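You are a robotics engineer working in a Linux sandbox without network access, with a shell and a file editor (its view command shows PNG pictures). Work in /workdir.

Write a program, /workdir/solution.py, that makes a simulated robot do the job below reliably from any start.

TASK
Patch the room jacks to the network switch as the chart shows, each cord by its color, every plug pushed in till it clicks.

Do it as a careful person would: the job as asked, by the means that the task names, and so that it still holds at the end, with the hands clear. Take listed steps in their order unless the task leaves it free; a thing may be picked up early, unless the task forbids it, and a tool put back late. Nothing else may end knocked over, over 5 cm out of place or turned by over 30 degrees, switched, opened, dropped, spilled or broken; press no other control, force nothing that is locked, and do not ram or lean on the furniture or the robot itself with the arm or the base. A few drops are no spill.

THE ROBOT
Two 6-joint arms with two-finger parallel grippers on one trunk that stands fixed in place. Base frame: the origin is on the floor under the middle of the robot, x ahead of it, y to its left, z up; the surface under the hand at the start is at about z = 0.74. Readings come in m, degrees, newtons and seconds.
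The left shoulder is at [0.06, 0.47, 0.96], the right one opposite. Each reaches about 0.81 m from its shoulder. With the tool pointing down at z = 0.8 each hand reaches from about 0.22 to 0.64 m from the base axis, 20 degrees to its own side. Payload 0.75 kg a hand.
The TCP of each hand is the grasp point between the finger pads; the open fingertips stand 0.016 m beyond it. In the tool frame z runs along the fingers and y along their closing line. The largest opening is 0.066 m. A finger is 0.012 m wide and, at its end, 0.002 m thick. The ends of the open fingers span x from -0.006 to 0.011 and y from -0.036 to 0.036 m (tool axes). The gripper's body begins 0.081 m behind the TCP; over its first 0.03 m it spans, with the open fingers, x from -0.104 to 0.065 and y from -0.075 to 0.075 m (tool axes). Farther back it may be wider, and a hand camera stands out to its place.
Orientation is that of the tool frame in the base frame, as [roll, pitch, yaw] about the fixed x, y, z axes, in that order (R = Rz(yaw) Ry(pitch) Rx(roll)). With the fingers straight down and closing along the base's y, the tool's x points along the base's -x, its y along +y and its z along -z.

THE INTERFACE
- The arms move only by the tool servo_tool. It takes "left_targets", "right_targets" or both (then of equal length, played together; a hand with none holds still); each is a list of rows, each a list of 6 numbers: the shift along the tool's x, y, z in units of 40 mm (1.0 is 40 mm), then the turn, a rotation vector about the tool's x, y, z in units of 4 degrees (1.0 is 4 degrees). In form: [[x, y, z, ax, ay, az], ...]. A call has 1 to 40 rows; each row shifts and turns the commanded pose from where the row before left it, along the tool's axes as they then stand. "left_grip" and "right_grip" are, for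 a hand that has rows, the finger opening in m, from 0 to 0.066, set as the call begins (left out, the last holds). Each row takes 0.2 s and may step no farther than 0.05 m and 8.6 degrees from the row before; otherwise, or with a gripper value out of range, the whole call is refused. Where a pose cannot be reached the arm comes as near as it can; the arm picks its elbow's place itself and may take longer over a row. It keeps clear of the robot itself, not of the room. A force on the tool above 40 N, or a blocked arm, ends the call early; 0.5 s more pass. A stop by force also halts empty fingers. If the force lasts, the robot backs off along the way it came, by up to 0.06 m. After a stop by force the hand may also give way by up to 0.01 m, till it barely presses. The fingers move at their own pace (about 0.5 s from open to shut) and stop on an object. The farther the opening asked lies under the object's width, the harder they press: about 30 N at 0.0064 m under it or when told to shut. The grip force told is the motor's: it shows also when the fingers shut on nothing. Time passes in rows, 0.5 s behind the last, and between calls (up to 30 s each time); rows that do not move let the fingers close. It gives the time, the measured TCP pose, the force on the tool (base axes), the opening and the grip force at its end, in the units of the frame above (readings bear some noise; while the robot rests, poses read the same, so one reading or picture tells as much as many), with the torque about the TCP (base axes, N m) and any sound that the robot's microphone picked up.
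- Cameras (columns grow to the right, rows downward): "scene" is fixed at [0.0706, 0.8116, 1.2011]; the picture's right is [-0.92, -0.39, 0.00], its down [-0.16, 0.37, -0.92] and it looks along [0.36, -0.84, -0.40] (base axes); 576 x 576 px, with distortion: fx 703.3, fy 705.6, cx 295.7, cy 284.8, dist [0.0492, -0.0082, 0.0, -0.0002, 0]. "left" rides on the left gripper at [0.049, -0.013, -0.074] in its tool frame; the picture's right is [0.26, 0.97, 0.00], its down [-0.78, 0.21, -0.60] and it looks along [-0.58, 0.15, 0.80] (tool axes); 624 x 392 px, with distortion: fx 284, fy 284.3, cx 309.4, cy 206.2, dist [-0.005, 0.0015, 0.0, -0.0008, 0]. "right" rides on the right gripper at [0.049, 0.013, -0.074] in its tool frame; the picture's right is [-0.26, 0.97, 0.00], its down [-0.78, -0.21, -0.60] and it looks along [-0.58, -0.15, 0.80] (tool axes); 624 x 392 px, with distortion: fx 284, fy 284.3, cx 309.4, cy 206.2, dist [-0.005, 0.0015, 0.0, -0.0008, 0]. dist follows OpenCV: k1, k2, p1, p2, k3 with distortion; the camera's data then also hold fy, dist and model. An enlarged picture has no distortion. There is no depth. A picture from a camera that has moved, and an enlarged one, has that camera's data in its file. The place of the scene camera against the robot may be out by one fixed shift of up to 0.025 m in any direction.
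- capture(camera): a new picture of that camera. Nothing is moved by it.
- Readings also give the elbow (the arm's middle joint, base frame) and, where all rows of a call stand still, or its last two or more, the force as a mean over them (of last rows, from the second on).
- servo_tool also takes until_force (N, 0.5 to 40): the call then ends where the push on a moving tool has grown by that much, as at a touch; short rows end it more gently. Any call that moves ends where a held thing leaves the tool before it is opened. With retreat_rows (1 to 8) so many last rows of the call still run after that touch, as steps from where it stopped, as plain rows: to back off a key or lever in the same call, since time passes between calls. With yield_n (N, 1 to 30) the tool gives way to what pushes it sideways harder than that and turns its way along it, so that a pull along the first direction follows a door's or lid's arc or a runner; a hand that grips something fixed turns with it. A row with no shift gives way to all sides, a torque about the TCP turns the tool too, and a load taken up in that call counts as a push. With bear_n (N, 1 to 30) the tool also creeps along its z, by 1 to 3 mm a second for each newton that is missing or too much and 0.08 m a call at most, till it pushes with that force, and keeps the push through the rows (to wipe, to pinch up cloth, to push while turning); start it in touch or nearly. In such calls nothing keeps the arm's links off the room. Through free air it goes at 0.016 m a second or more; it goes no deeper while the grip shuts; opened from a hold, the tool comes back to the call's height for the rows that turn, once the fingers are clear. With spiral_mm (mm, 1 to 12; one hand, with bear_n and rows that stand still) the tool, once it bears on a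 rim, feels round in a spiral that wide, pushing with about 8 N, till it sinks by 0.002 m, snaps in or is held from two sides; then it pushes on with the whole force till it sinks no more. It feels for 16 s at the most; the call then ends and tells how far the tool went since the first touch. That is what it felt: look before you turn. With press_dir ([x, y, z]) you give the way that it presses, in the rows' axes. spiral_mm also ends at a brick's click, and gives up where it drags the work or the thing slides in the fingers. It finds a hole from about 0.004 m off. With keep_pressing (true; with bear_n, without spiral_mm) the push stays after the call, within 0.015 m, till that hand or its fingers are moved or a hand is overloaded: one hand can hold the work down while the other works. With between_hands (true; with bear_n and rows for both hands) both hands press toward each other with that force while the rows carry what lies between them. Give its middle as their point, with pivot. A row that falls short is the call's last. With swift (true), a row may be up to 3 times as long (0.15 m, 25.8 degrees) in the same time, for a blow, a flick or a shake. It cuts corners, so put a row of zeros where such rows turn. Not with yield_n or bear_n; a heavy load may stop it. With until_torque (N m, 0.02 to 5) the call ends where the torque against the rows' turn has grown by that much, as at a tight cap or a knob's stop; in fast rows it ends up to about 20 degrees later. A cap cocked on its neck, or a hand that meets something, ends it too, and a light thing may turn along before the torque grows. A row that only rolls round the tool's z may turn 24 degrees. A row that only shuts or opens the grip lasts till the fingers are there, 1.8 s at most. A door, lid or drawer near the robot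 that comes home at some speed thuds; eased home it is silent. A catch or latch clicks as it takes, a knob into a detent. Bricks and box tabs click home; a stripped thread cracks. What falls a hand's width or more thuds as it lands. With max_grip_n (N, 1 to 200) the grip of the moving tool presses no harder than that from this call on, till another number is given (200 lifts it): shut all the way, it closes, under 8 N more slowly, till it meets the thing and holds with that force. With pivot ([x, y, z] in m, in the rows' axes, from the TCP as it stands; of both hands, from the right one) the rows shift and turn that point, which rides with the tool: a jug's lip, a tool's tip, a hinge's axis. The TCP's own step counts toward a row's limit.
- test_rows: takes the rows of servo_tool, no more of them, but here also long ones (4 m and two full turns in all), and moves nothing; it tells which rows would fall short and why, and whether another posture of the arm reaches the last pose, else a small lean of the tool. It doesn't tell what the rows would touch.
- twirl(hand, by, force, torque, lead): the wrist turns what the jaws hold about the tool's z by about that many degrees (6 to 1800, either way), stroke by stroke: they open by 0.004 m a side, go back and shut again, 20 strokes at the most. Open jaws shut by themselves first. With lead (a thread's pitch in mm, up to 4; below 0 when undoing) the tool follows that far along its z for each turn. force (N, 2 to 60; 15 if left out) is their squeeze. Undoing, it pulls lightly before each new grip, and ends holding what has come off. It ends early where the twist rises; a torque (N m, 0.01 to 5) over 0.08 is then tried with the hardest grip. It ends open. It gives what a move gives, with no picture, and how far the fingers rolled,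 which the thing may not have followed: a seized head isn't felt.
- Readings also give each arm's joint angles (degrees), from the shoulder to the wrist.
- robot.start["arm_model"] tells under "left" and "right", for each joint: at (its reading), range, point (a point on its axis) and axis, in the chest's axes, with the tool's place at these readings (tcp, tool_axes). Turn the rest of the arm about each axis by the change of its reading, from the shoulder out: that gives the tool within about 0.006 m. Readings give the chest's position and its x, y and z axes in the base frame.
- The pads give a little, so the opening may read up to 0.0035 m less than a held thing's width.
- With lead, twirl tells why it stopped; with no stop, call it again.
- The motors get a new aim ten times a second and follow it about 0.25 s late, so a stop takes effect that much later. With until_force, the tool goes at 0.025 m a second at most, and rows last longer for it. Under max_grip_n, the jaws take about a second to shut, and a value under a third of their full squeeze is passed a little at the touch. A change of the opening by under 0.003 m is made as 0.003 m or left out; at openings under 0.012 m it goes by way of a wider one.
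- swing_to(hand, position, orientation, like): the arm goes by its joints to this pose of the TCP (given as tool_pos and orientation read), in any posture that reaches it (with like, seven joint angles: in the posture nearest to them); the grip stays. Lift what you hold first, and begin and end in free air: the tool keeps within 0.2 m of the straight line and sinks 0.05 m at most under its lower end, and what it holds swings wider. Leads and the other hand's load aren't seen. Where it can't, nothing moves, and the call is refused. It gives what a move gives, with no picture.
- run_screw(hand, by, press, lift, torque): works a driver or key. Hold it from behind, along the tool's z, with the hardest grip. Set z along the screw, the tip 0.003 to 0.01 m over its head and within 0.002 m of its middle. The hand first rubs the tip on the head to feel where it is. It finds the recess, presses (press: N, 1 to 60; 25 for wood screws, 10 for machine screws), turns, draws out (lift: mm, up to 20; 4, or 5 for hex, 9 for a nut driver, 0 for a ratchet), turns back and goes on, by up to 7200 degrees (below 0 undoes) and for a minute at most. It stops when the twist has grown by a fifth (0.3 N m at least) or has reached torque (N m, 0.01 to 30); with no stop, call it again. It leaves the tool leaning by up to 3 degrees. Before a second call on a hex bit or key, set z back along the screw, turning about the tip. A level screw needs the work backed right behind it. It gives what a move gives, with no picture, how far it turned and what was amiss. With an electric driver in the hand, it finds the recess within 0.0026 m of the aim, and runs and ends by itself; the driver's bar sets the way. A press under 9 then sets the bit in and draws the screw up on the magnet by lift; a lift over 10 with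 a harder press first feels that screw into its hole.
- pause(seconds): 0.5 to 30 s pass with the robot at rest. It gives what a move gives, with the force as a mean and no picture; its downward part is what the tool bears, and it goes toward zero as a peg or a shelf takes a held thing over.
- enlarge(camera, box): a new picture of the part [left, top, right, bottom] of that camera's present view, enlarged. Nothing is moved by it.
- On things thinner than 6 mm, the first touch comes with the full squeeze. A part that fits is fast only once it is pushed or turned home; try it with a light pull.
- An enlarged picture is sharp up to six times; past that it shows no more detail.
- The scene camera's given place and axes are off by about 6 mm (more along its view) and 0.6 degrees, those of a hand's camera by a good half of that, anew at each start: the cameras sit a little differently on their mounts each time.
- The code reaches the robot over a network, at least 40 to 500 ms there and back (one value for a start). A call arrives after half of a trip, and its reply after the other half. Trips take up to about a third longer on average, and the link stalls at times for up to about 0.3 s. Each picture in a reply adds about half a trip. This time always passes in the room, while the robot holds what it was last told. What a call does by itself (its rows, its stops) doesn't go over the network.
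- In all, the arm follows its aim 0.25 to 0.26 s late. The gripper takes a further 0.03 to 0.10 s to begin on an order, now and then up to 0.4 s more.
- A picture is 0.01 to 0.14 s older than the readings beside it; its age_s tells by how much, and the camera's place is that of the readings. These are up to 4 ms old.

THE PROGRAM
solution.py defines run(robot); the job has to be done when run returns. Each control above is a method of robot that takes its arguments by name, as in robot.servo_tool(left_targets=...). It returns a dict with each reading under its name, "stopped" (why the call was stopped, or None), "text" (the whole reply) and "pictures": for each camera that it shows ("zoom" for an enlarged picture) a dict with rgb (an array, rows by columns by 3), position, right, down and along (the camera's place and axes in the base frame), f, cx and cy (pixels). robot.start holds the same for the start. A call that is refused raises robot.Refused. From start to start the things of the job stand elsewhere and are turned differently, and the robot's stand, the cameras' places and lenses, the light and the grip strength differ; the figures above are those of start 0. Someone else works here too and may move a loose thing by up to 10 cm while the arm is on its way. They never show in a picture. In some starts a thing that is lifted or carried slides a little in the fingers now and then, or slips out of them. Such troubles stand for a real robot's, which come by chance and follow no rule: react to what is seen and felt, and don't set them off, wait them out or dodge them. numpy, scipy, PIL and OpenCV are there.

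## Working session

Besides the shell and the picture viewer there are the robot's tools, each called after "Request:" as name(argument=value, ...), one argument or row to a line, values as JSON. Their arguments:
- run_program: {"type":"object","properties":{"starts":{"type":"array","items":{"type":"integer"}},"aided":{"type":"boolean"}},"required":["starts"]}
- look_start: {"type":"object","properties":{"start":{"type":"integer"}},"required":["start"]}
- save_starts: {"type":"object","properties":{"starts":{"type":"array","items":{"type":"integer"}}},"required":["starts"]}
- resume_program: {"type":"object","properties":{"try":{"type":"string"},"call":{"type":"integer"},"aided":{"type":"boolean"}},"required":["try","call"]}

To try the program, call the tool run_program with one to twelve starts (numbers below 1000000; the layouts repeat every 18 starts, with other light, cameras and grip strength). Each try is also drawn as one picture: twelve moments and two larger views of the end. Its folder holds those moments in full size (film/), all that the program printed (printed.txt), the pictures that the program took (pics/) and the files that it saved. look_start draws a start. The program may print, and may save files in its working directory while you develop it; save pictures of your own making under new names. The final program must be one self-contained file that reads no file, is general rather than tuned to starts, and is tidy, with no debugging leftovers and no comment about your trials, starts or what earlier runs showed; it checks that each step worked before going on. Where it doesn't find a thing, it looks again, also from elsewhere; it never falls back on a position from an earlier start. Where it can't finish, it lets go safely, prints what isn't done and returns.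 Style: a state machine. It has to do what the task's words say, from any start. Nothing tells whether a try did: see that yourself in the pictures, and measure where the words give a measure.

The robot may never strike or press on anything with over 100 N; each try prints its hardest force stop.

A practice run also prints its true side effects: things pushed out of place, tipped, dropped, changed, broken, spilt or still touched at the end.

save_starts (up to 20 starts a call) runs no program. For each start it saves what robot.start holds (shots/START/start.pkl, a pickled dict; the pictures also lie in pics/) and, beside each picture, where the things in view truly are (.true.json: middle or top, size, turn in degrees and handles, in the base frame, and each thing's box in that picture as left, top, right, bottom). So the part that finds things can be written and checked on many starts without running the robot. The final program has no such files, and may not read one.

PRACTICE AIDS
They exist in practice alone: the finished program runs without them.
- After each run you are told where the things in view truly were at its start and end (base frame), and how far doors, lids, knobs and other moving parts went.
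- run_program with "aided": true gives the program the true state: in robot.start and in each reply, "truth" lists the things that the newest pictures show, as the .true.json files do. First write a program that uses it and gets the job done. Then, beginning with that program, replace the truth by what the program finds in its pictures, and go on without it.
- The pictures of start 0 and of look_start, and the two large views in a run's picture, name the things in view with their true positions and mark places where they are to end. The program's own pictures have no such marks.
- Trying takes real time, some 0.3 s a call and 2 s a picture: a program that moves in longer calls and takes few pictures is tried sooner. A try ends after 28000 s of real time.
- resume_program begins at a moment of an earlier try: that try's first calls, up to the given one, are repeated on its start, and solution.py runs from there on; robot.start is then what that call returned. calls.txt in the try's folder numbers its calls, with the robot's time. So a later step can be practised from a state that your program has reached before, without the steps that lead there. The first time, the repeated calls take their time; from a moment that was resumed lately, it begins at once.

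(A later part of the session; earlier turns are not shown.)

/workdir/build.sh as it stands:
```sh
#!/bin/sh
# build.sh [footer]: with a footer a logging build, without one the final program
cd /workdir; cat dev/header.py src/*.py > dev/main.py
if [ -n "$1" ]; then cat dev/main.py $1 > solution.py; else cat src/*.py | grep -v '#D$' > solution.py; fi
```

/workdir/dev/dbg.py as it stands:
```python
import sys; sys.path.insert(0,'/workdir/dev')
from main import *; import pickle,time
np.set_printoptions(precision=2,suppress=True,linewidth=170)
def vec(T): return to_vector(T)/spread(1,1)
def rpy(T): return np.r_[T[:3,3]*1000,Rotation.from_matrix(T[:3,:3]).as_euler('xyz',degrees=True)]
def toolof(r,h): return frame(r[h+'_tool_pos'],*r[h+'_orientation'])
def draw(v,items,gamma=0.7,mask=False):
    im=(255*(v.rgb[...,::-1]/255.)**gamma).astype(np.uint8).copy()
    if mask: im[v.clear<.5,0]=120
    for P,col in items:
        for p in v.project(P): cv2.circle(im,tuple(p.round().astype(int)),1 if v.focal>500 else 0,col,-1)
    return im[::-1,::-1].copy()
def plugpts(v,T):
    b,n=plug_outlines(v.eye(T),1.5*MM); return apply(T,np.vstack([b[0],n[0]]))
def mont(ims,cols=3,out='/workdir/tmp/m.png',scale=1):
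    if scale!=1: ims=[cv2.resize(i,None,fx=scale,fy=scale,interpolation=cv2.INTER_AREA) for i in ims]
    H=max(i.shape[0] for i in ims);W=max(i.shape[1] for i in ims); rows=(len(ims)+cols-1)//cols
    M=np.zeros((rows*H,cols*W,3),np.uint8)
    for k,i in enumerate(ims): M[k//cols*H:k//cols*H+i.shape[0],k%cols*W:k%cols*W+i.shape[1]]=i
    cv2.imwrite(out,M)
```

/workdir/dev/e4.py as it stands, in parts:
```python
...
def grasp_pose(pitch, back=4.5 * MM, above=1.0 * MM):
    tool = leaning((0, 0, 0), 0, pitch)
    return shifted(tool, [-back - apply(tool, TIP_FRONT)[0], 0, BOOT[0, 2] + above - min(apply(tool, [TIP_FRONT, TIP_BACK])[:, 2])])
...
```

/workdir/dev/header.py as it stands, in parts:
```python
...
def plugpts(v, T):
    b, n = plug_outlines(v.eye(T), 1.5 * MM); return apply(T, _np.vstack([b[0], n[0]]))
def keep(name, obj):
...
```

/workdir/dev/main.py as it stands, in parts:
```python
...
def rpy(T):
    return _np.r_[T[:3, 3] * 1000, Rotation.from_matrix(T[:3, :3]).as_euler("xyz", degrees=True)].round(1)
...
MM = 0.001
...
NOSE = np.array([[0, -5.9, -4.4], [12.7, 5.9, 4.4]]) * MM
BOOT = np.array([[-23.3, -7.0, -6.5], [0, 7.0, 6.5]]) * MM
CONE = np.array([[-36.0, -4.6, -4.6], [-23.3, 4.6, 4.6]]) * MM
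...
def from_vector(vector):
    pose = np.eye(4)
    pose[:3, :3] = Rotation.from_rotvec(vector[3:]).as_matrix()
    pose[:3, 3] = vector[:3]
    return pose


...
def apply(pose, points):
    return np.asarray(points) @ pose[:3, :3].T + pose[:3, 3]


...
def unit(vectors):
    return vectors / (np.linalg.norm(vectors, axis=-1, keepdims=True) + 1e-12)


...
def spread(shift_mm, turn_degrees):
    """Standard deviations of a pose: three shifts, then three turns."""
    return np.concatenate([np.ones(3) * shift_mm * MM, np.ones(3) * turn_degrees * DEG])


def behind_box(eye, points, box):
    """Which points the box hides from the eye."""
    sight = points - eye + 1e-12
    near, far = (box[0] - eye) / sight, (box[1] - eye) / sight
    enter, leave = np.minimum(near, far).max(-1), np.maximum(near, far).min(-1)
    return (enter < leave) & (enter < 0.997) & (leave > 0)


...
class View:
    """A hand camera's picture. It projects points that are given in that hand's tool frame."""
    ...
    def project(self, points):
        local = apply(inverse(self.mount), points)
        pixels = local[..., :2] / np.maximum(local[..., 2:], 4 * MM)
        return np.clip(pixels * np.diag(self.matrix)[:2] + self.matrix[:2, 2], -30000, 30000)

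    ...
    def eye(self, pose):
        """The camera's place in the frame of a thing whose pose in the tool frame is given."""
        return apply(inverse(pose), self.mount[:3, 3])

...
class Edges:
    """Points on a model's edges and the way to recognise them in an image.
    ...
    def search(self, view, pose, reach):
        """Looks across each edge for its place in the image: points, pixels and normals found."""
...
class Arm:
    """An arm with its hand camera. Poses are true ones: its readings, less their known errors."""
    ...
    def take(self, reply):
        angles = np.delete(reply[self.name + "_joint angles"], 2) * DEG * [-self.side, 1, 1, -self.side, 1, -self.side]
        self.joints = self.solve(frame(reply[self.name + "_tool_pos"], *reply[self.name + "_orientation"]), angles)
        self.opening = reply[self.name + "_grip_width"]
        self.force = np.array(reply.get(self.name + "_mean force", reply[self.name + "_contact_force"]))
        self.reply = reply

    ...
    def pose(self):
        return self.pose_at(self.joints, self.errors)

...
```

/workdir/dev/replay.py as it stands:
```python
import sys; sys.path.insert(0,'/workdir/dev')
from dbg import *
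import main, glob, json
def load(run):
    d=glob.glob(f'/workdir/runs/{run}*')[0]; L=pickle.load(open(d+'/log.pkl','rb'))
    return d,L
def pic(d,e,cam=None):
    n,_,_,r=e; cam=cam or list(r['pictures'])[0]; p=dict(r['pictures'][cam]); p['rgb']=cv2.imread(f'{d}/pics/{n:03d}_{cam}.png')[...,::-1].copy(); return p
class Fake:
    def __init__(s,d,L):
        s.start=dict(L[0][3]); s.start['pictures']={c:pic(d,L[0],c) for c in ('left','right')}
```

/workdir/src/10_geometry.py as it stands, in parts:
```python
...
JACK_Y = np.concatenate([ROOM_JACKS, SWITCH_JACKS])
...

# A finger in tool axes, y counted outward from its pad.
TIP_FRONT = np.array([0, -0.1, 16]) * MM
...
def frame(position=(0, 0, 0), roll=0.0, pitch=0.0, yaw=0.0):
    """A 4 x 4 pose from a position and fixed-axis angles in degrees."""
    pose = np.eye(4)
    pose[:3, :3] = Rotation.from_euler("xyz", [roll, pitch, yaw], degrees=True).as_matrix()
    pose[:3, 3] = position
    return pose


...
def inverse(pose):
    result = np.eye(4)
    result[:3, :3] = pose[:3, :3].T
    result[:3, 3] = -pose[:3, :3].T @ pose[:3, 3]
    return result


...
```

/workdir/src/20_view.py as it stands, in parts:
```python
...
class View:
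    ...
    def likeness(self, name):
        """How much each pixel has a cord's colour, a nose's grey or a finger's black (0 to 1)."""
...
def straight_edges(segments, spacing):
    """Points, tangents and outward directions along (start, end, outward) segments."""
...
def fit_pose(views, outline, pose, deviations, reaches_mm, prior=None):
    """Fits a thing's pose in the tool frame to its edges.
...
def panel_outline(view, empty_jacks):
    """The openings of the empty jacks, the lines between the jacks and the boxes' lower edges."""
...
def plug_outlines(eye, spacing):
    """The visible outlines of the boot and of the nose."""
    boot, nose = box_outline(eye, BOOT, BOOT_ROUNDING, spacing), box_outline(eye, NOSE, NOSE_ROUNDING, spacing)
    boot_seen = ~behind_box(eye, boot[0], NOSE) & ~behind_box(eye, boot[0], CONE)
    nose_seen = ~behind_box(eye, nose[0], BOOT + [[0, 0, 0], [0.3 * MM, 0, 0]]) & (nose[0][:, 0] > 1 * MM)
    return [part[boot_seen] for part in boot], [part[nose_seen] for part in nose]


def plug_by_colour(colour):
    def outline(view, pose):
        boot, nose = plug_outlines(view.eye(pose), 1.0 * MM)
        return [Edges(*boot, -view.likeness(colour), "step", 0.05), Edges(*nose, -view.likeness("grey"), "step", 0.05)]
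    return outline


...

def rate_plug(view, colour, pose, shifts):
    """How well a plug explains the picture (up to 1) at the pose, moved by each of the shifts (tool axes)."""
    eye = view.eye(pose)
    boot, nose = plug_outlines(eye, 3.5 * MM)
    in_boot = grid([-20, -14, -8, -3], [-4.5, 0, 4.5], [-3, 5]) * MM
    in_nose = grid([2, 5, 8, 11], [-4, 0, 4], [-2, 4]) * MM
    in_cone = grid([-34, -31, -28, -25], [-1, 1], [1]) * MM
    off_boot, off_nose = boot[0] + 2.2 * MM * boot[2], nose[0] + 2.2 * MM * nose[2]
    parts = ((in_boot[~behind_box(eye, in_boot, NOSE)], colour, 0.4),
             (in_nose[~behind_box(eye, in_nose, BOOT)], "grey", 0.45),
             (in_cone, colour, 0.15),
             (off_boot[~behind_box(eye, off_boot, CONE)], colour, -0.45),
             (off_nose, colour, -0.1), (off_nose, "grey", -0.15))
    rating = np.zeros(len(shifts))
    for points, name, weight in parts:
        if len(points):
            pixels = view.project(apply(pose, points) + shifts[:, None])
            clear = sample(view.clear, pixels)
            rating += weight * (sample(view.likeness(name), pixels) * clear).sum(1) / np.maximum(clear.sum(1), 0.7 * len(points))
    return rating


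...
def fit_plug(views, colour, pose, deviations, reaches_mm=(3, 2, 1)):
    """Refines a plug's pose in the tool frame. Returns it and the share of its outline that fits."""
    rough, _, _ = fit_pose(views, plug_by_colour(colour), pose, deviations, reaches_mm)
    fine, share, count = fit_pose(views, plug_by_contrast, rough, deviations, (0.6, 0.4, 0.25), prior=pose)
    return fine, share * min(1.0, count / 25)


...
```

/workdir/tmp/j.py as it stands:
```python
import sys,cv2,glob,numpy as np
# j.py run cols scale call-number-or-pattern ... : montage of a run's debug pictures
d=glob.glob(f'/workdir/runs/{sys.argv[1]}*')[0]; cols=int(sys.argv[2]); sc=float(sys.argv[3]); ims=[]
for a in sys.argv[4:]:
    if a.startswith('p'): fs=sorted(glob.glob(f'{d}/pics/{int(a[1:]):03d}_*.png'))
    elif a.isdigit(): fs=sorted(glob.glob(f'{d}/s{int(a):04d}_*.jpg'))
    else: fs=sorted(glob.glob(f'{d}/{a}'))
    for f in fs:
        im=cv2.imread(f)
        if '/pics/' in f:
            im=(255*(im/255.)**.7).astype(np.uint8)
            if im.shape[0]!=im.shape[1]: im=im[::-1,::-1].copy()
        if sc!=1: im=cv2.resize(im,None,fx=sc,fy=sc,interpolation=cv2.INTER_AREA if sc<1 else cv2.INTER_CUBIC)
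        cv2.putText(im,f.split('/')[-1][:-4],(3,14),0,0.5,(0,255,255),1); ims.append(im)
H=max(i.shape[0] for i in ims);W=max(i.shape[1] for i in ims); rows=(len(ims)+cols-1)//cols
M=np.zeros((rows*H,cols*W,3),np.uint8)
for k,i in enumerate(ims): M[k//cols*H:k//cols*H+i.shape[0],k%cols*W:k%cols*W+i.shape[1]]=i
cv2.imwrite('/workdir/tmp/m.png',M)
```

View /workdir/tmp/m.png

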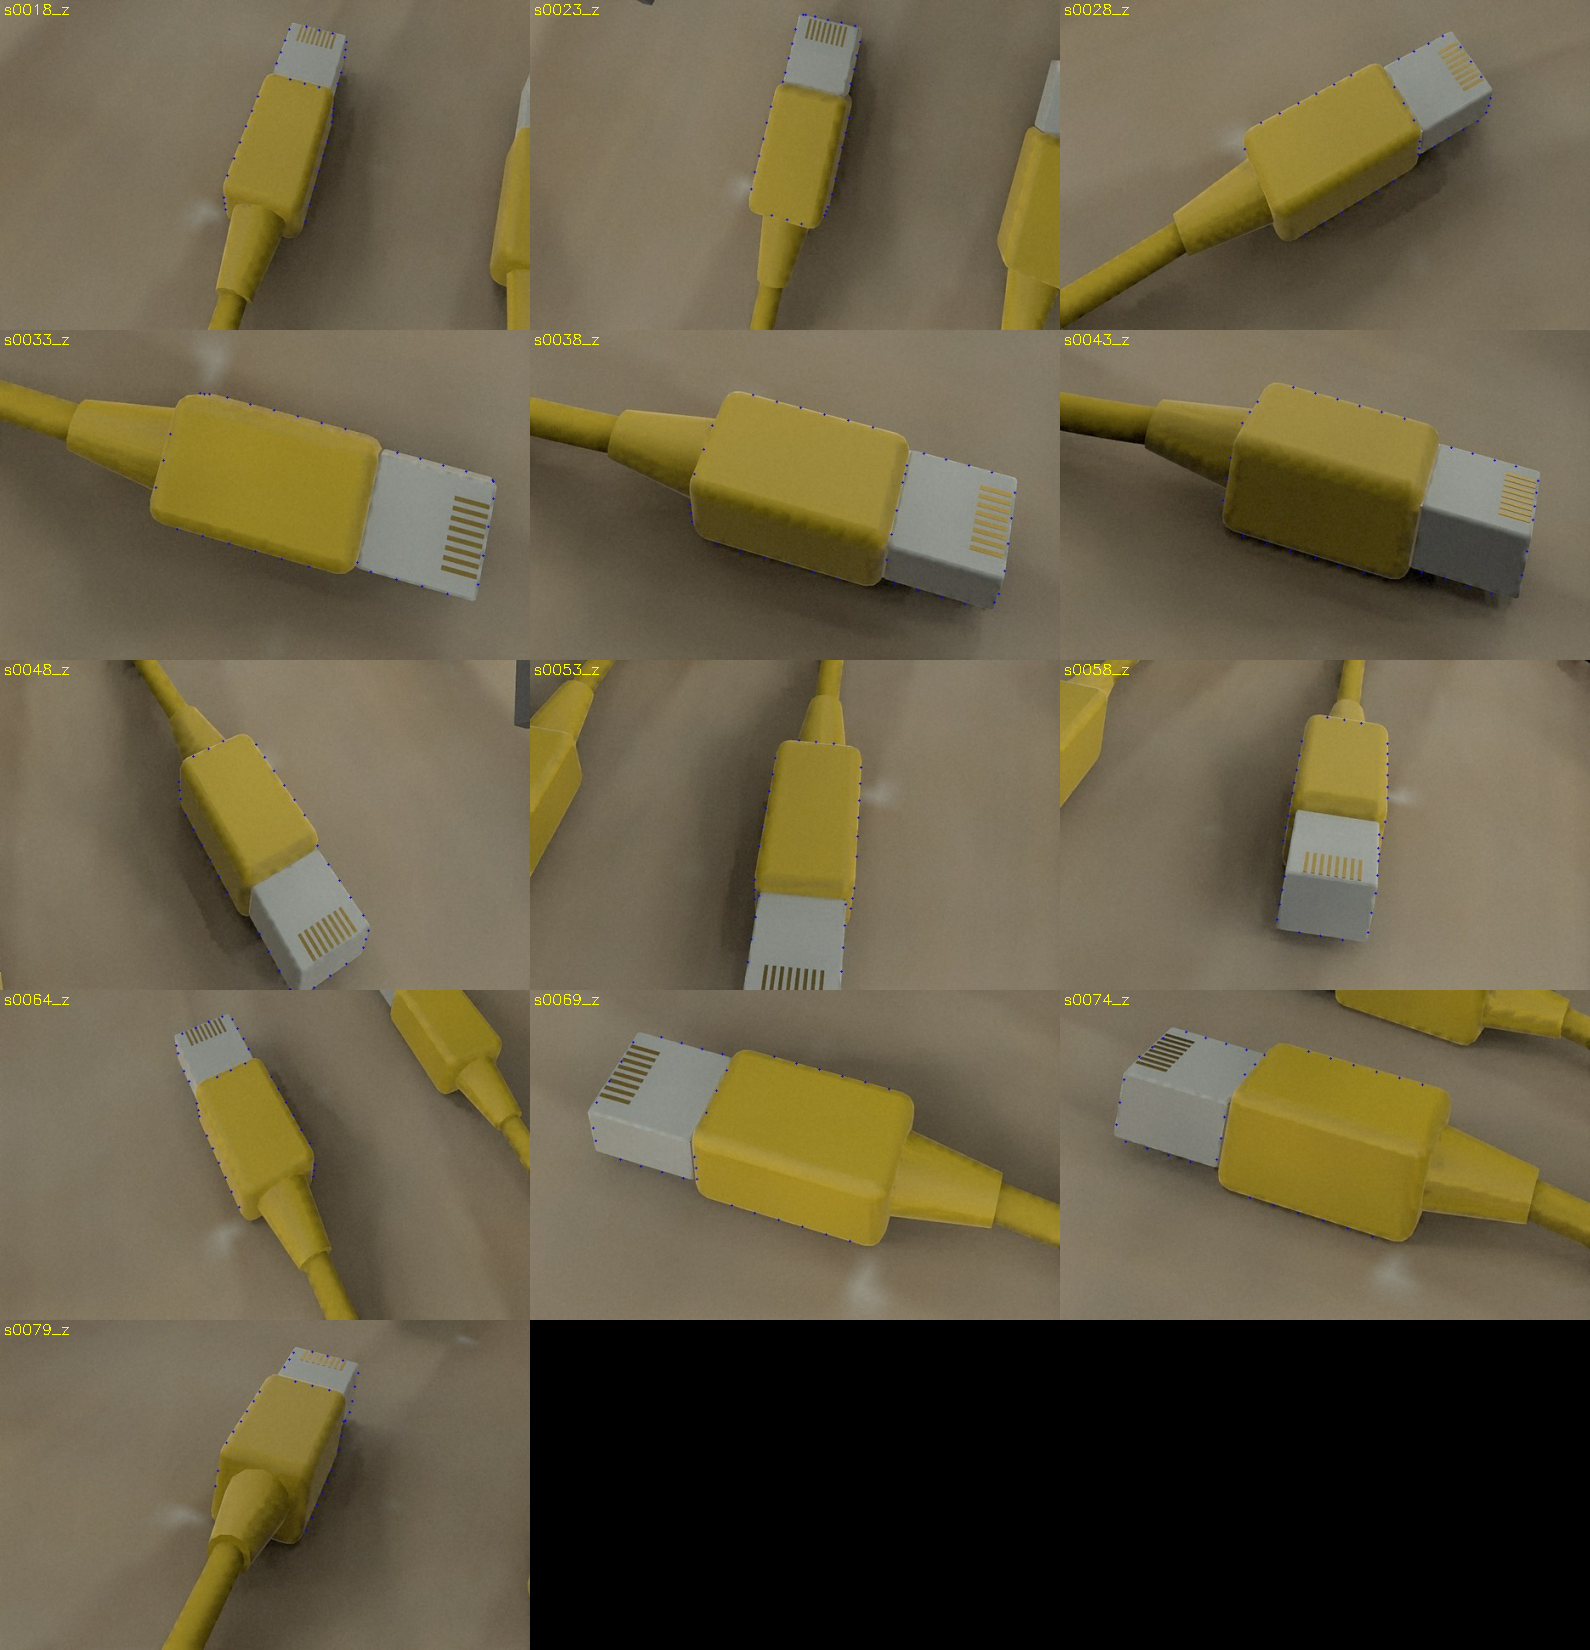

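```bash
cd /workdir && cat > tmp/t14.py <<'E'
import sys; sys.path.insert(0,'dev')
from replay import *
from scipy.optimize import least_squares
d,L=load('011'); V=[]
for i,e in enumerate(L):
    if e[1]=='keep':
        k=e[3]; v=View(pic(d,L[i-1]),k['mount'],k['opening'],k['cast']); V.append([v,k['pose']])
names='nl nw nt nb nr bl bh br c0 c1 cl g0 g1 gw'.split()
x0=np.array([12.7,5.9,4.4,4.4,.3,23.3,6.5,2,5.2,3.3,12.7,8.3,12.2,3.8])
def model(x,eye,N=None):
    nl,nw,nt,nb,nr,bl,bh,br,c0,c1,cl,g0,g1,gw=x*MM
    nose=np.array([[0,-nw,-nb],[nl,nw,nt]]); boot=np.array([[-bl,-7*MM,-bh],[0,7*MM,bh]])
    def bo(box,r):
        inner=box+[[r],[-r]]; seg=[]; ref=(NOSE if box is nose else BOOT)
        for along,a,b in itertools.product(range(3),(0,1),(0,1)):
            i,j=(along+1)%3,(along+2)%3; s,e=inner[0].copy(),inner[1].copy(); s[i]=e[i]=inner[a,i]; s[j]=e[j]=inner[b,j]
            si,sj=2*a-1,2*b-1; rr=0.3*MM if box is nose else 2*MM; sg=eye[1]-np.array([0,0,0.]); 
            ri,rj=ref[a,i]-si*rr,ref[b,j]-sj*rr
            if (si*(eye[1][i]-ri)>0)==(sj*(eye[1][j]-rj)>0): continue
            sight=eye[0]-s; out=np.zeros(3); out[i],out[j]=sight[j],-sight[i]; out=unit(out)*np.sign(out[i]*si+out[j]*sj)
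            seg.append((s+r*out,e+r*out,out))
        return seg
    segs=bo(boot,br); nb_=len(segs); segs+=bo(nose,nr); nn=len(segs)
    out=unit(np.cross([1,0,0],eye[0]))
    for s in (1,-1): segs.append((np.array([-bl-cl*.35,0,0])+s*out*(c0*.65+c1*.35),np.array([-bl-cl*.97,0,0])+s*out*(c0*.03+c1*.97),s*out))
    P=[];T=[];O=[];K=[]
    for k,(s,e,o) in enumerate(segs):
        t=np.linspace(.08,.92,12)[:,None]; P.append(s+t*(e-s)); T.append(np.tile(unit(e-s),(12,1))); O.append(np.tile(o,(12,1))); K+= [0 if k<nb_ else 1 if k<nn else 2]*12
    ys=np.linspace(-1,1,8)*(gw-.25*MM)
    for xx,o in ((g0,-1),(g1,1)):
        P.append(np.c_[np.full(8,xx),ys,np.full(8,nt)]); T.append(np.tile([0,1.,0],(8,1))); O.append(np.tile([o,0,0.],(8,1))); K+=[3]*8
    for y in ys:
        P.append(np.c_[np.linspace(g0+.8*MM,g1-.8*MM,3),np.full(3,y),np.full(3,nt)]); T.append(np.tile([1.,0,0],(3,1))); O.append(np.tile([0,1.,0],(3,1))); K+=[4]*3
    return np.vstack(P),np.vstack(T),np.vstack(O),np.array(K)
x=x0.copy()
for reach in (.9,.6,.4,.3,.3):
    M=[]
    for v,P in V:
        e=v.eye(P); p,t,o,k=model(x,(e,e))
        vis=np.where(k==0,~behind_box(e,p,NOSE)&~behind_box(e,p,CONE+[[0,-.001,-.001],[0,.001,.001]]),np.where(k==2,~behind_box(e,p,BOOT),~behind_box(e,p,BOOT+[[0,0,0],[.0005,0,0]])&(p[:,0]>.001)))
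        idx=[];px=[];nr=[]
        for m,E in ((vis&(k<4),lambda m:Edges(p[m],t[m],o[m],v.tone,'any',.12)),(vis&(k==4),lambda m:Edges(p[m],t[m],o[m],-v.tone[...,2],'line',.1))):
            if not m.any(): continue
            a,b,c,_=E(m).search(v,P,(reach if k[m][0]<4 else min(reach,.35))*MM)
            idx+=[np.argmin(np.linalg.norm(p-q,axis=1)) for q in a]; px.append(b); nr.append(c)
        M.append((np.array(idx),np.vstack(px),np.vstack(nr),e))
    def res(z):
        r=[]
        for j,((v,P),(idx,px,nr,e)) in enumerate(zip(V,M)):
            Q=P@from_vector(z[14+6*j:20+6*j]*spread(1,1)); p=model(z[:14],(v.eye(Q),e))[0][idx]
            r.append(((v.project(apply(Q,p))-px)*nr).sum(1))
        return np.concatenate(r+[(z[:14]-x0)*.5,z[14:]*.1])
    r=least_squares(res,np.r_[x,np.zeros(6*len(V))],loss='cauchy',f_scale=.6,max_nfev=6); x=r.x[:14]
    for j in range(len(V)): V[j][1]=V[j][1]@from_vector(r.x[14+6*j:20+6*j]*spread(1,1))
    print(reach,dict(zip(names,x.round(2).tolist())),np.median(abs(r.fun)),len(r.fun))
K=[e[3] for e in L if e[1]=='keep']
for (v,P),k in zip(V,K): print(rpy(k['tool']@P))
mont([draw(v,[(apply(P,model(x,(v.eye(P),)*2)[0][m[0]]),(255,0,0))]) for (v,P),m in zip(V,M)][2:11:2]+[draw(V[-1][0],[(apply(V[-1][1],model(x,(V[-1][0].eye(V[-1][1]),)*2)[0][M[-1][0]]),(255,0,0))])],2)
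E
time python3 tmp/t14.py
```

```text
[ WARN:0@0.329] global loadsave.cpp:275 findDecoder imread_('/workdir/runs/011_start0/pics/018_zoom.png'): can't open/read file: check file path/integrity
Traceback (most recent call last):
  File "/workdir/tmp/t14.py", line 7, in <module>
    k=e[3]; v=View(pic(d,L[i-1]),k['mount'],k['opening'],k['cast']); V.append([v,k['pose']])
                   ~~~^^^^^^^^^^
  File "/workdir/dev/replay.py", line 8, in pic
    n,_,_,r=e; cam=cam or list(r['pictures'])[0]; p=dict(r['pictures'][cam]); p['rgb']=cv2.imread(f'{d}/pics/{n:03d}_{cam}.png')[...,::-1].copy(); return p
                                                                                       ~~~~~~~~~~~~~~~~~~~~~~~~~~~~~~~~~~~~~~~~~^^^^^^^^^^
TypeError: 'NoneType' object is not subscriptable

real	0m0.562s
user	0m0.616s
sys	0m0.075s
```

View /workdir/tmp/m.png

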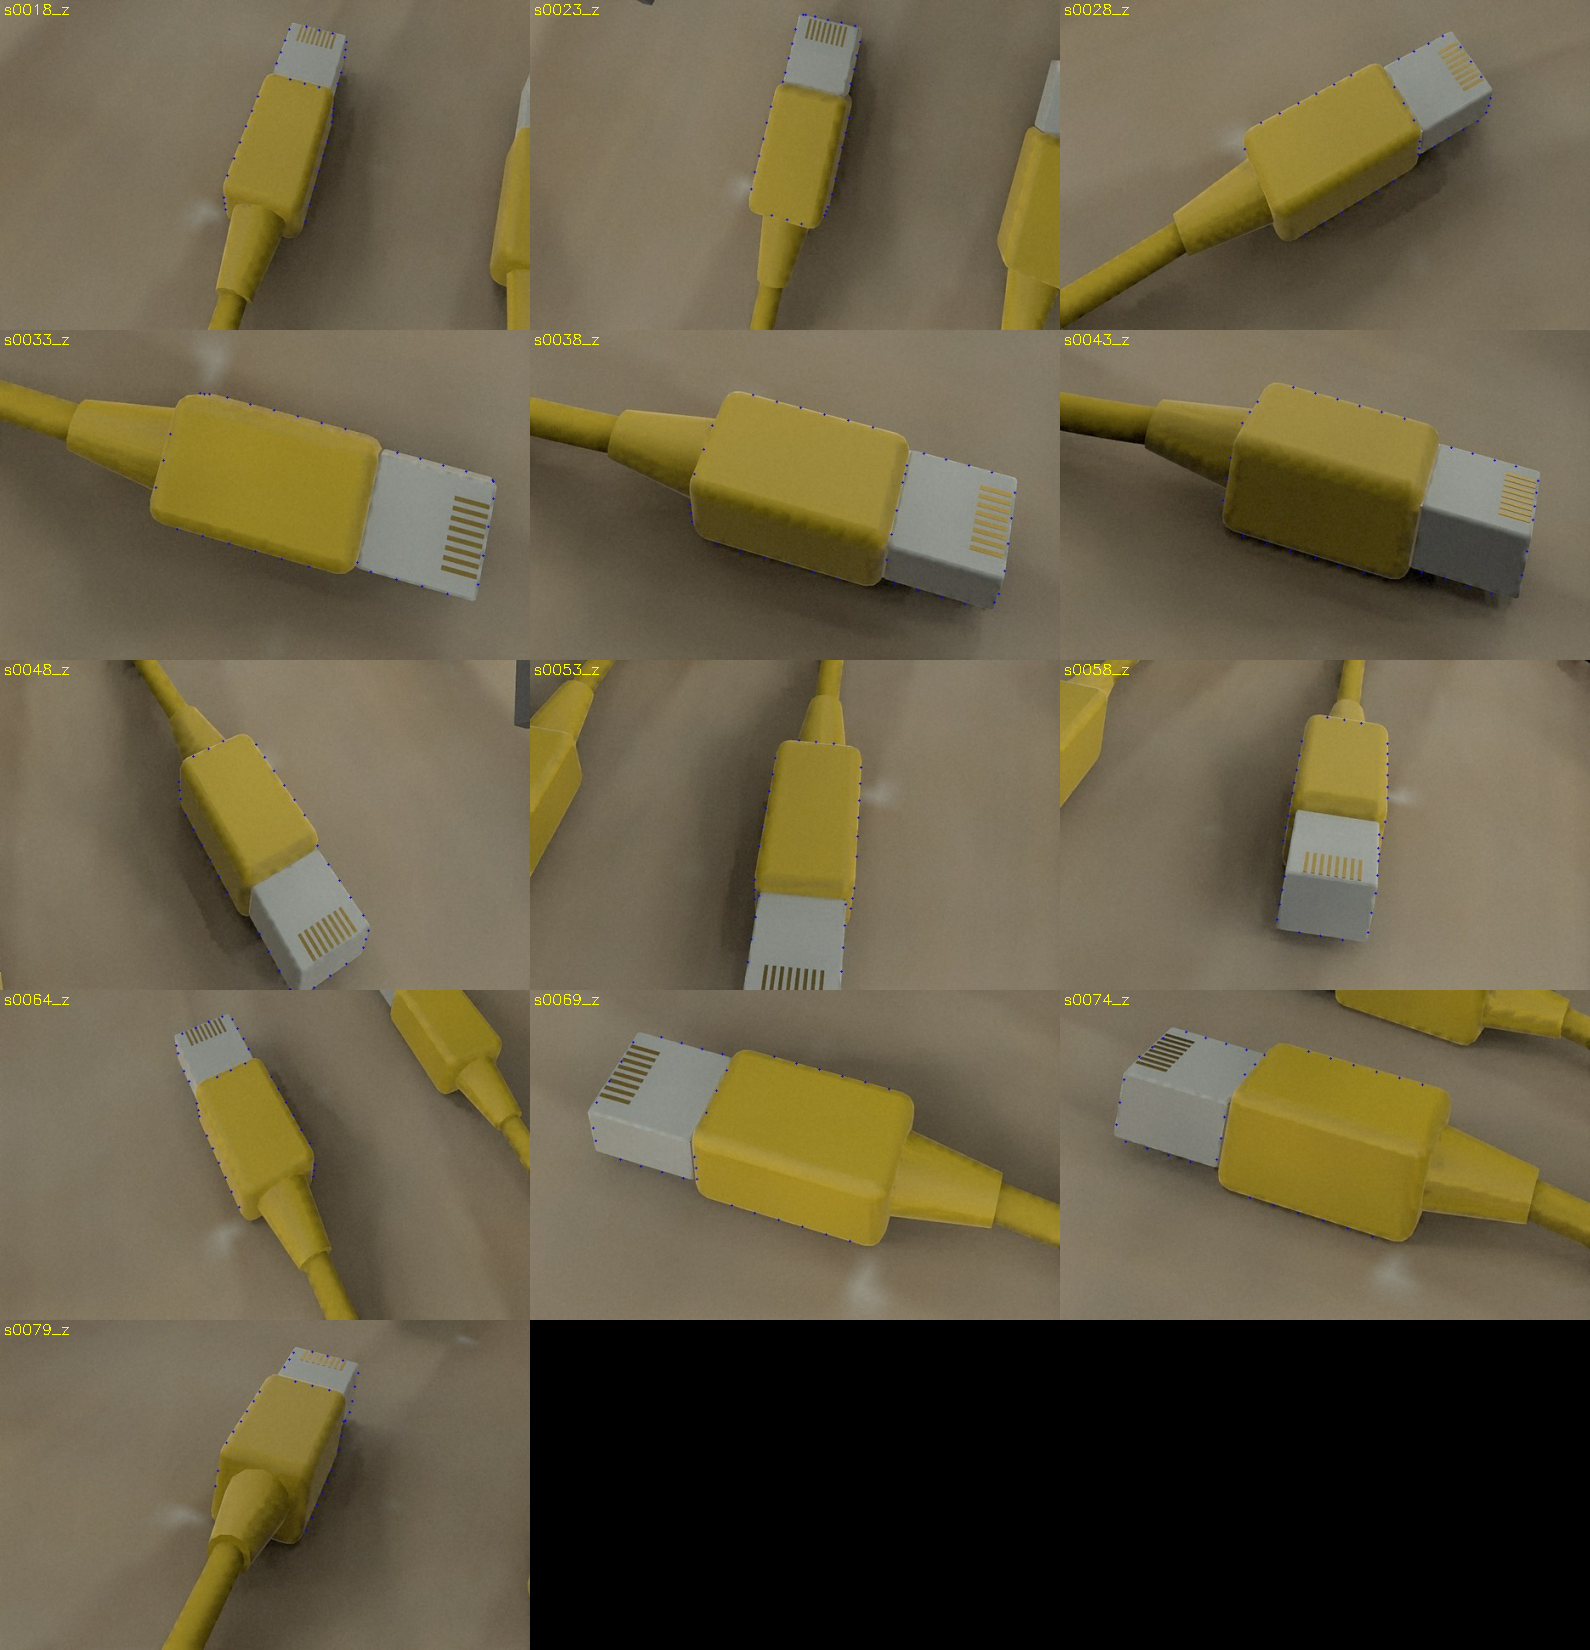

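```bash
cd /workdir && ls runs/011_start0/pics | head -30 | tr '\n' ' '; ls runs/011_start0/pics | wc -l; head -20 runs/011_start0/calls.txt | tr '\n' ';'
```

```text
000_left.json 000_left.png 000_right.json 000_right.png 000_scene.json 000_scene.png 004_left.json 004_left.png 006_left.json 006_left.png 009_left.json 009_left.png 011_left.json 011_left.png 012_left.json 012_left.png 013_zoom.json 013_zoom.png 014_zoom.json 014_zoom.png 015_zoom.json 015_zoom.png 018_left.json 018_left.png 019_zoom.json 019_zoom.png 020_left.json 020_left.png 021_zoom.json 021_zoom.png 126
1 3.3 s servo_tool;2 6.5 s servo_tool;3 6.7 s capture;4 8.8 s servo_tool;5 9.0 s capture;6 11.7 s servo_tool;7 11.8 s capture;8 13.8 s servo_tool;9 14.0 s capture;10 14.4 s capture;11 14.8 s enlarge;12 15.1 s enlarge;13 15.7 s enlarge;14 20.9 s servo_tool;15 21.1 s capture;16 21.4 s enlarge;17 21.7 s capture;18 22.0 s enlarge;19 25.4 s servo_tool;20 25.6 s capture;
```

```bash
cd /workdir && cat > dev/replay.py <<'E'
import sys; sys.path.insert(0,'/workdir/dev')
from dbg import *
import main, glob, json, os
FILES={}
def load(run):
    d=glob.glob(f'/workdir/runs/{run}*')[0]; L=pickle.load(open(d+'/log.pkl','rb'))
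    fs=sorted(glob.glob(d+'/pics/*.png'),key=lambda f:int(os.path.basename(f).split('_')[0])); fs=[f for f in fs if not os.path.basename(f).startswith('000')]
    es=[e for e in L if e[1] in('capture','enlarge')]
    assert len(fs)==len(es),(len(fs),len(es))
    FILES[d]={e[0]:f for e,f in zip(es,fs)}
    return d,L
def pic(d,e,cam=None):
    n,_,_,r=e; cam=cam or list(r['pictures'])[0]; p=dict(r['pictures'][cam]); p['rgb']=cv2.imread(FILES[d][n] if n else f'{d}/pics/000_{cam}.png')[...,::-1].copy(); return p
def call(L,n): return next(e for e in L if e[0]==n and e[1]!='keep')
class Fake:
    def __init__(s,d,L):
        s.start=dict(L[0][3]); s.start['pictures']={c:pic(d,L[0],c) for c in ('left','right')}
E
sed -i "s#if a.startswith('p'): fs=.*#if a.startswith('p'): sys.path.insert(0,'/workdir/dev'); import replay; replay.FILES or replay.load(sys.argv[1]); fs=[replay.FILES[d][int(a[1:])]]#" tmp/j.py
time python3 tmp/t14.py
```

```text
0.9 {'nl': 12.75, 'nw': 5.94, 'nt': 4.51, 'nb': 4.39, 'nr': 0.45, 'bl': 23.33, 'bh': 6.54, 'br': 2.07, 'c0': 4.74, 'c1': 2.58, 'cl': 12.59, 'g0': 8.91, 'g1': 12.51, 'gw': 3.76} 0.5734404512286544 2111
0.6 {'nl': 12.85, 'nw': 5.95, 'nt': 4.54, 'nb': 4.41, 'nr': 0.55, 'bl': 23.28, 'bh': 6.59, 'br': 2.09, 'c0': 4.81, 'c1': 2.79, 'cl': 12.63, 'g0': 8.62, 'g1': 12.47, 'gw': 3.71} 0.4075853463303501 2134
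0.4 {'nl': 12.86, 'nw': 5.95, 'nt': 4.52, 'nb': 4.42, 'nr': 0.54, 'bl': 23.31, 'bh': 6.55, 'br': 2.12, 'c0': 4.82, 'c1': 2.82, 'cl': 12.63, 'g0': 8.67, 'g1': 12.45, 'gw': 3.71} 0.3650958759203795 2080
0.3 {'nl': 12.85, 'nw': 5.95, 'nt': 4.53, 'nb': 4.43, 'nr': 0.55, 'bl': 23.33, 'bh': 6.56, 'br': 2.11, 'c0': 4.81, 'c1': 2.81, 'cl': 12.63, 'g0': 8.67, 'g1': 12.43, 'gw': 3.71} 0.3125400359780155 2098
0.3 {'nl': 13.07, 'nw': 5.97, 'nt': 4.43, 'nb': 4.48, 'nr': 0.58, 'bl': 23.52, 'bh': 6.54, 'br': 2.08, 'c0': 4.77, 'c1': 2.84, 'cl': 12.63, 'g0': 8.84, 'g1': 12.63, 'gw': 3.74} 0.19358168742935106 2086
[289.8  139.02 748.97   0.33  -1.09 -79.94]
[290.   137.33 750.07   0.72  -0.17 -79.78]
[289.16 138.41 748.88   0.88  -0.91 -80.14]
[290.48 137.23 749.96  -1.14  -0.91 -79.69]
[288.68 137.55 749.09   2.05   1.44 -79.  ]
[287.12 137.2  748.83  -5.07  -0.82 -80.46]
[289.11 136.17 749.29   1.35   0.8  -79.45]
[290.24 135.87 749.18  -0.07   0.11 -79.74]
[290.45 133.99 748.88   0.31  -0.86 -79.76]
[290.66 138.79 748.61  -0.91  -0.83 -79.47]
[291.91 137.75 748.82  -2.01  -0.12 -79.63]
[292.78 137.95 748.32   3.56   1.96 -82.2 ]
[289.99 139.71 747.94  -0.22  -0.67 -80.03]
real	0m17.508s
user	0m18.712s
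sys	0m0.192s
```

```bash
cd /workdir && sed -i 's/max_nfev=6/max_nfev=25,x_scale="jac"/; s/(.9,.6,.4,.3,.3)/(.9,.6,.4,.3,.25,.25)/' tmp/t14.py && time python3 tmp/t14.py
```

```text
0.9 {'nl': 13.34, 'nw': 6.03, 'nt': 4.27, 'nb': 4.26, 'nr': 0.47, 'bl': 23.66, 'bh': 6.36, 'br': 1.77, 'c0': 4.84, 'c1': 2.9, 'cl': 12.75, 'g0': 9.09, 'g1': 12.95, 'gw': 3.8} 0.1498923056834117 2111
0.6 {'nl': 13.2, 'nw': 6.02, 'nt': 4.28, 'nb': 4.18, 'nr': 0.53, 'bl': 23.78, 'bh': 6.37, 'br': 1.91, 'c0': 4.77, 'c1': 2.72, 'cl': 13.62, 'g0': 8.94, 'g1': 12.8, 'gw': 3.79} 0.14053630467289474 2066
0.4 {'nl': 13.18, 'nw': 6.02, 'nt': 4.28, 'nb': 4.18, 'nr': 0.54, 'bl': 23.77, 'bh': 6.38, 'br': 1.94, 'c0': 4.79, 'c1': 2.85, 'cl': 12.65, 'g0': 8.93, 'g1': 12.77, 'gw': 3.79} 0.1348301741289747 2051
0.3 {'nl': 13.18, 'nw': 6.02, 'nt': 4.28, 'nb': 4.18, 'nr': 0.55, 'bl': 23.79, 'bh': 6.39, 'br': 1.96, 'c0': 4.76, 'c1': 2.86, 'cl': 12.7, 'g0': 8.92, 'g1': 12.76, 'gw': 3.79} 0.12957615679063414 2057
0.25 {'nl': 13.17, 'nw': 6.02, 'nt': 4.28, 'nb': 4.18, 'nr': 0.55, 'bl': 23.78, 'bh': 6.38, 'br': 1.96, 'c0': 4.76, 'c1': 2.86, 'cl': 12.63, 'g0': 8.92, 'g1': 12.75, 'gw': 3.79} 0.12715533965009918 2058
0.25 {'nl': 13.17, 'nw': 6.02, 'nt': 4.28, 'nb': 4.18, 'nr': 0.54, 'bl': 23.79, 'bh': 6.38, 'br': 1.96, 'c0': 4.76, 'c1': 2.87, 'cl': 12.63, 'g0': 8.92, 'g1': 12.76, 'gw': 3.79} 0.12745931885935805 2055
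[289.98 138.57 748.26  -0.28  -0.94 -79.94]
[290.27 137.51 748.12  -0.79  -0.21 -79.95]
[289.45 138.26 748.19  -0.46  -0.87 -80.16]
[290.29 137.24 748.47  -0.34  -0.34 -79.76]
[289.07 137.59 748.35  -0.67  -0.23 -79.91]
[288.47 137.51 747.64   0.92  -0.25 -79.96]
[289.25 136.41 748.8    0.35   0.22 -79.73]
[290.22 136.03 748.57   0.18   0.63 -79.76]
[290.36 134.78 748.25   0.09   0.45 -79.72]
[290.61 138.34 747.94  -0.31  -0.18 -79.6 ]
[291.84 137.75 748.67  -0.3    0.54 -79.84]
[292.31 137.77 747.93  -0.15   0.57 -79.94]
[290.   139.67 748.    -0.15  -0.57 -79.9 ]
real	1m5.526s
user	1m11.762s
sys	0m0.158s
```

```bash
cd /workdir && python3 - <<'E'
s=open('src/10_geometry.py').read()
a=s.index('NOSE = '); b=s.index('# A finger in tool')
s=s[:a]+'''NOSE = np.array([[0, -6.02, -4.23], [13.17, 6.02, 4.23]]) * MM
BOOT = np.array([[-23.8, -7.0, -6.38], [0, 7.0, 6.38]]) * MM
CONE = np.array([[-36.4, -4.2, -4.2], [-23.8, 4.2, 4.2]]) * MM
CONE_RADII = np.array([2.87, 4.76]) * MM
NOSE_ROUNDING, BOOT_ROUNDING = 0.54 * MM, 1.96 * MM
CONTACT_X, CONTACT_Y = np.array([8.92, 12.76]) * MM, np.linspace(-3.54, 3.54, 8) * MM

'''+s[b:]
open('src/10_geometry.py','w').write(s)
s=open('src/20_view.py').read()
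a=s.index('def plug_by_colour'); b=s.index('def rate_plug')
s=s[:a]+'''def cone_outline(eye, spacing):
    out = unit(np.cross([1, 0, 0], eye))
    sides = [([CONE[0, 0], 0, 0] + sign * out * CONE_RADII[0], [CONE[1, 0], 0, 0] + sign * out * CONE_RADII[1], sign * out)
             for sign in (1, -1)]
    cone = straight_edges(sides, spacing)
    seen = ~behind_box(eye, cone[0], BOOT)
    return [part[seen] for part in cone]


def contact_outline(eye):
    top, segments = NOSE[1, 2], []
    for y in CONTACT_Y:
        segments += [((CONTACT_X[0], y + side * 0.25 * MM, top), (CONTACT_X[1], y + side * 0.25 * MM, top), (0, side, 0))
                     for side in (1, -1)]
        segments.append(((CONTACT_X[0], y - 0.1 * MM, top), (CONTACT_X[0], y + 0.1 * MM, top), (-1, 0, 0)))
    contacts = straight_edges(segments, 2 * MM)
    seen = ~behind_box(eye, contacts[0], BOOT) & (eye[2] > top)
    return [part[seen] for part in contacts]


def plug_by_colour(colour):
    def outline(view, pose):
        boot, nose = plug_outlines(view.eye(pose), 1.0 * MM)
        return [Edges(*boot, -view.likeness(colour), "step", 0.05),
                Edges(*cone_outline(view.eye(pose), 1.5 * MM), -view.likeness(colour), "step", 0.05),
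                Edges(*nose, -view.likeness("grey"), "step", 0.05)]
    return outline


def plug_by_contrast(view, pose):
    eye = view.eye(pose)
    edges = [Edges(*part, view.tone, "any", 0.12) for part in (*plug_outlines(eye, 0.8 * MM), cone_outline(eye, 1.2 * MM))]
    if view.focal * MM > 7 * np.linalg.norm(eye):
        edges.append(Edges(*contact_outline(eye), view.tone[..., 2], "step", 0.12))
    return edges


'''+s[b:]
open('src/20_view.py','w').write(s)
s=open('dev/header.py').read()
s=s.replace("b, n = plug_outlines(v.eye(T), 1.5 * MM); return apply(T, _np.vstack([b[0], n[0]]))","b, n = plug_outlines(v.eye(T), 1.5 * MM); return apply(T, _np.vstack([b[0], n[0], cone_outline(v.eye(T), 1.5 * MM)[0]]))")
open('dev/header.py','w').write(s)
s=open('dev/dbg.py').read()
s=s.replace("return apply(T,np.vstack([b[0],n[0]]))","return apply(T,np.vstack([b[0],n[0],cone_outline(v.eye(T),1.5*MM)[0]]))")
open('dev/dbg.py','w').write(s)
E
./build.sh dev/e4.py; cat > tmp/t15.py <<'E'
import sys; sys.path.insert(0,'dev')
from replay import *
exec(open('dev/lib3.py').read())
d,L=load('009'); A=Arm(Fake(d,L),'left'); K=[e[3] for e in L if e[1]=='keep'][0]
G=grasp_pose(30); held=inverse(G); ims=[]
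def V(n):
    r=[e for e in L if e[0]<n and e[1]=='servo_tool'][-1][3]; A.take(r); return View(pic(d,call(L,n)),A.mount,A.opening,A.cast)
for n in (24,27,30,35,49,54,59):
    v=V(n); t=time.time(); held,sh=fit_plug([v],'red',held,spread((2,1,2),(3,5,3)),(2,1)); print(n,rpy(G@held),round(sh,2),round(time.time()-t,2),round(v.focal))
    ims.append(draw(v,[(plugpts(v,held),(0,255,255))]))
    if n==49:
        P,sh,c=fit_pose([V(48),v],lambda v,p:panel_outline(v,range(11)),K['P'],spread(3,2),(.6,.3,.3)); T49=A.pose; W=T49@P; print('  panel',rpy(W),sh,c)
    if n>=49: print('   tip',rpy(frame((0,-JACK_Y[1],0))@inverse(W)@A.pose@held@frame((NOSE[1,0],0,0))))
mont([ims[k] for k in (2,3,4,5)],2)
E
python3 tmp/t15.py
```

```text
24 [-0.77  0.77  0.53 -0.75 -0.64 -0.11] 0.91 0.02 582
27 [-0.95  0.03  0.75 -0.5  -0.64 -0.8 ] 0.91 0.02 640
30 [-3.23 -0.01  1.37  0.51  6.75  1.03] 0.4 0.03 706
35 [-2.95 -0.02  1.23  0.3   6.63  1.  ] 0.41 0.03 692
49 [-3.64  0.3   1.61 -0.25  6.73 -0.66] 0.37 0.02 782
  panel [469.15 126.83 793.17  -1.26   0.28   2.65] 0.9347826086956522 129
   tip [-11.43  -0.59  -7.15   0.34   1.86  -1.4 ]
54 [-4.83  0.15  2.37 -0.33  6.07 -0.11] 0.42 0.03 671
   tip [-2.22 -0.84 -0.54 -0.51 -0.55  0.67]
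59 [-5.1   0.05  3.42 -0.52  6.74  0.12] 0.13 0.03 671
   tip [-1.18 -0.7  -3.9  -0.33  0.73  0.91]
```

```bash
cd /workdir && sed -i 's/mont(\[ims\[k\] for k in (2,3,4,5)\],2)/mont([ims[k][:,130:500] for k in (1,2,3,5)],4,scale=1.1)/' tmp/t15.py && python3 tmp/t15.py >/dev/null
```

```text
(no output)
```

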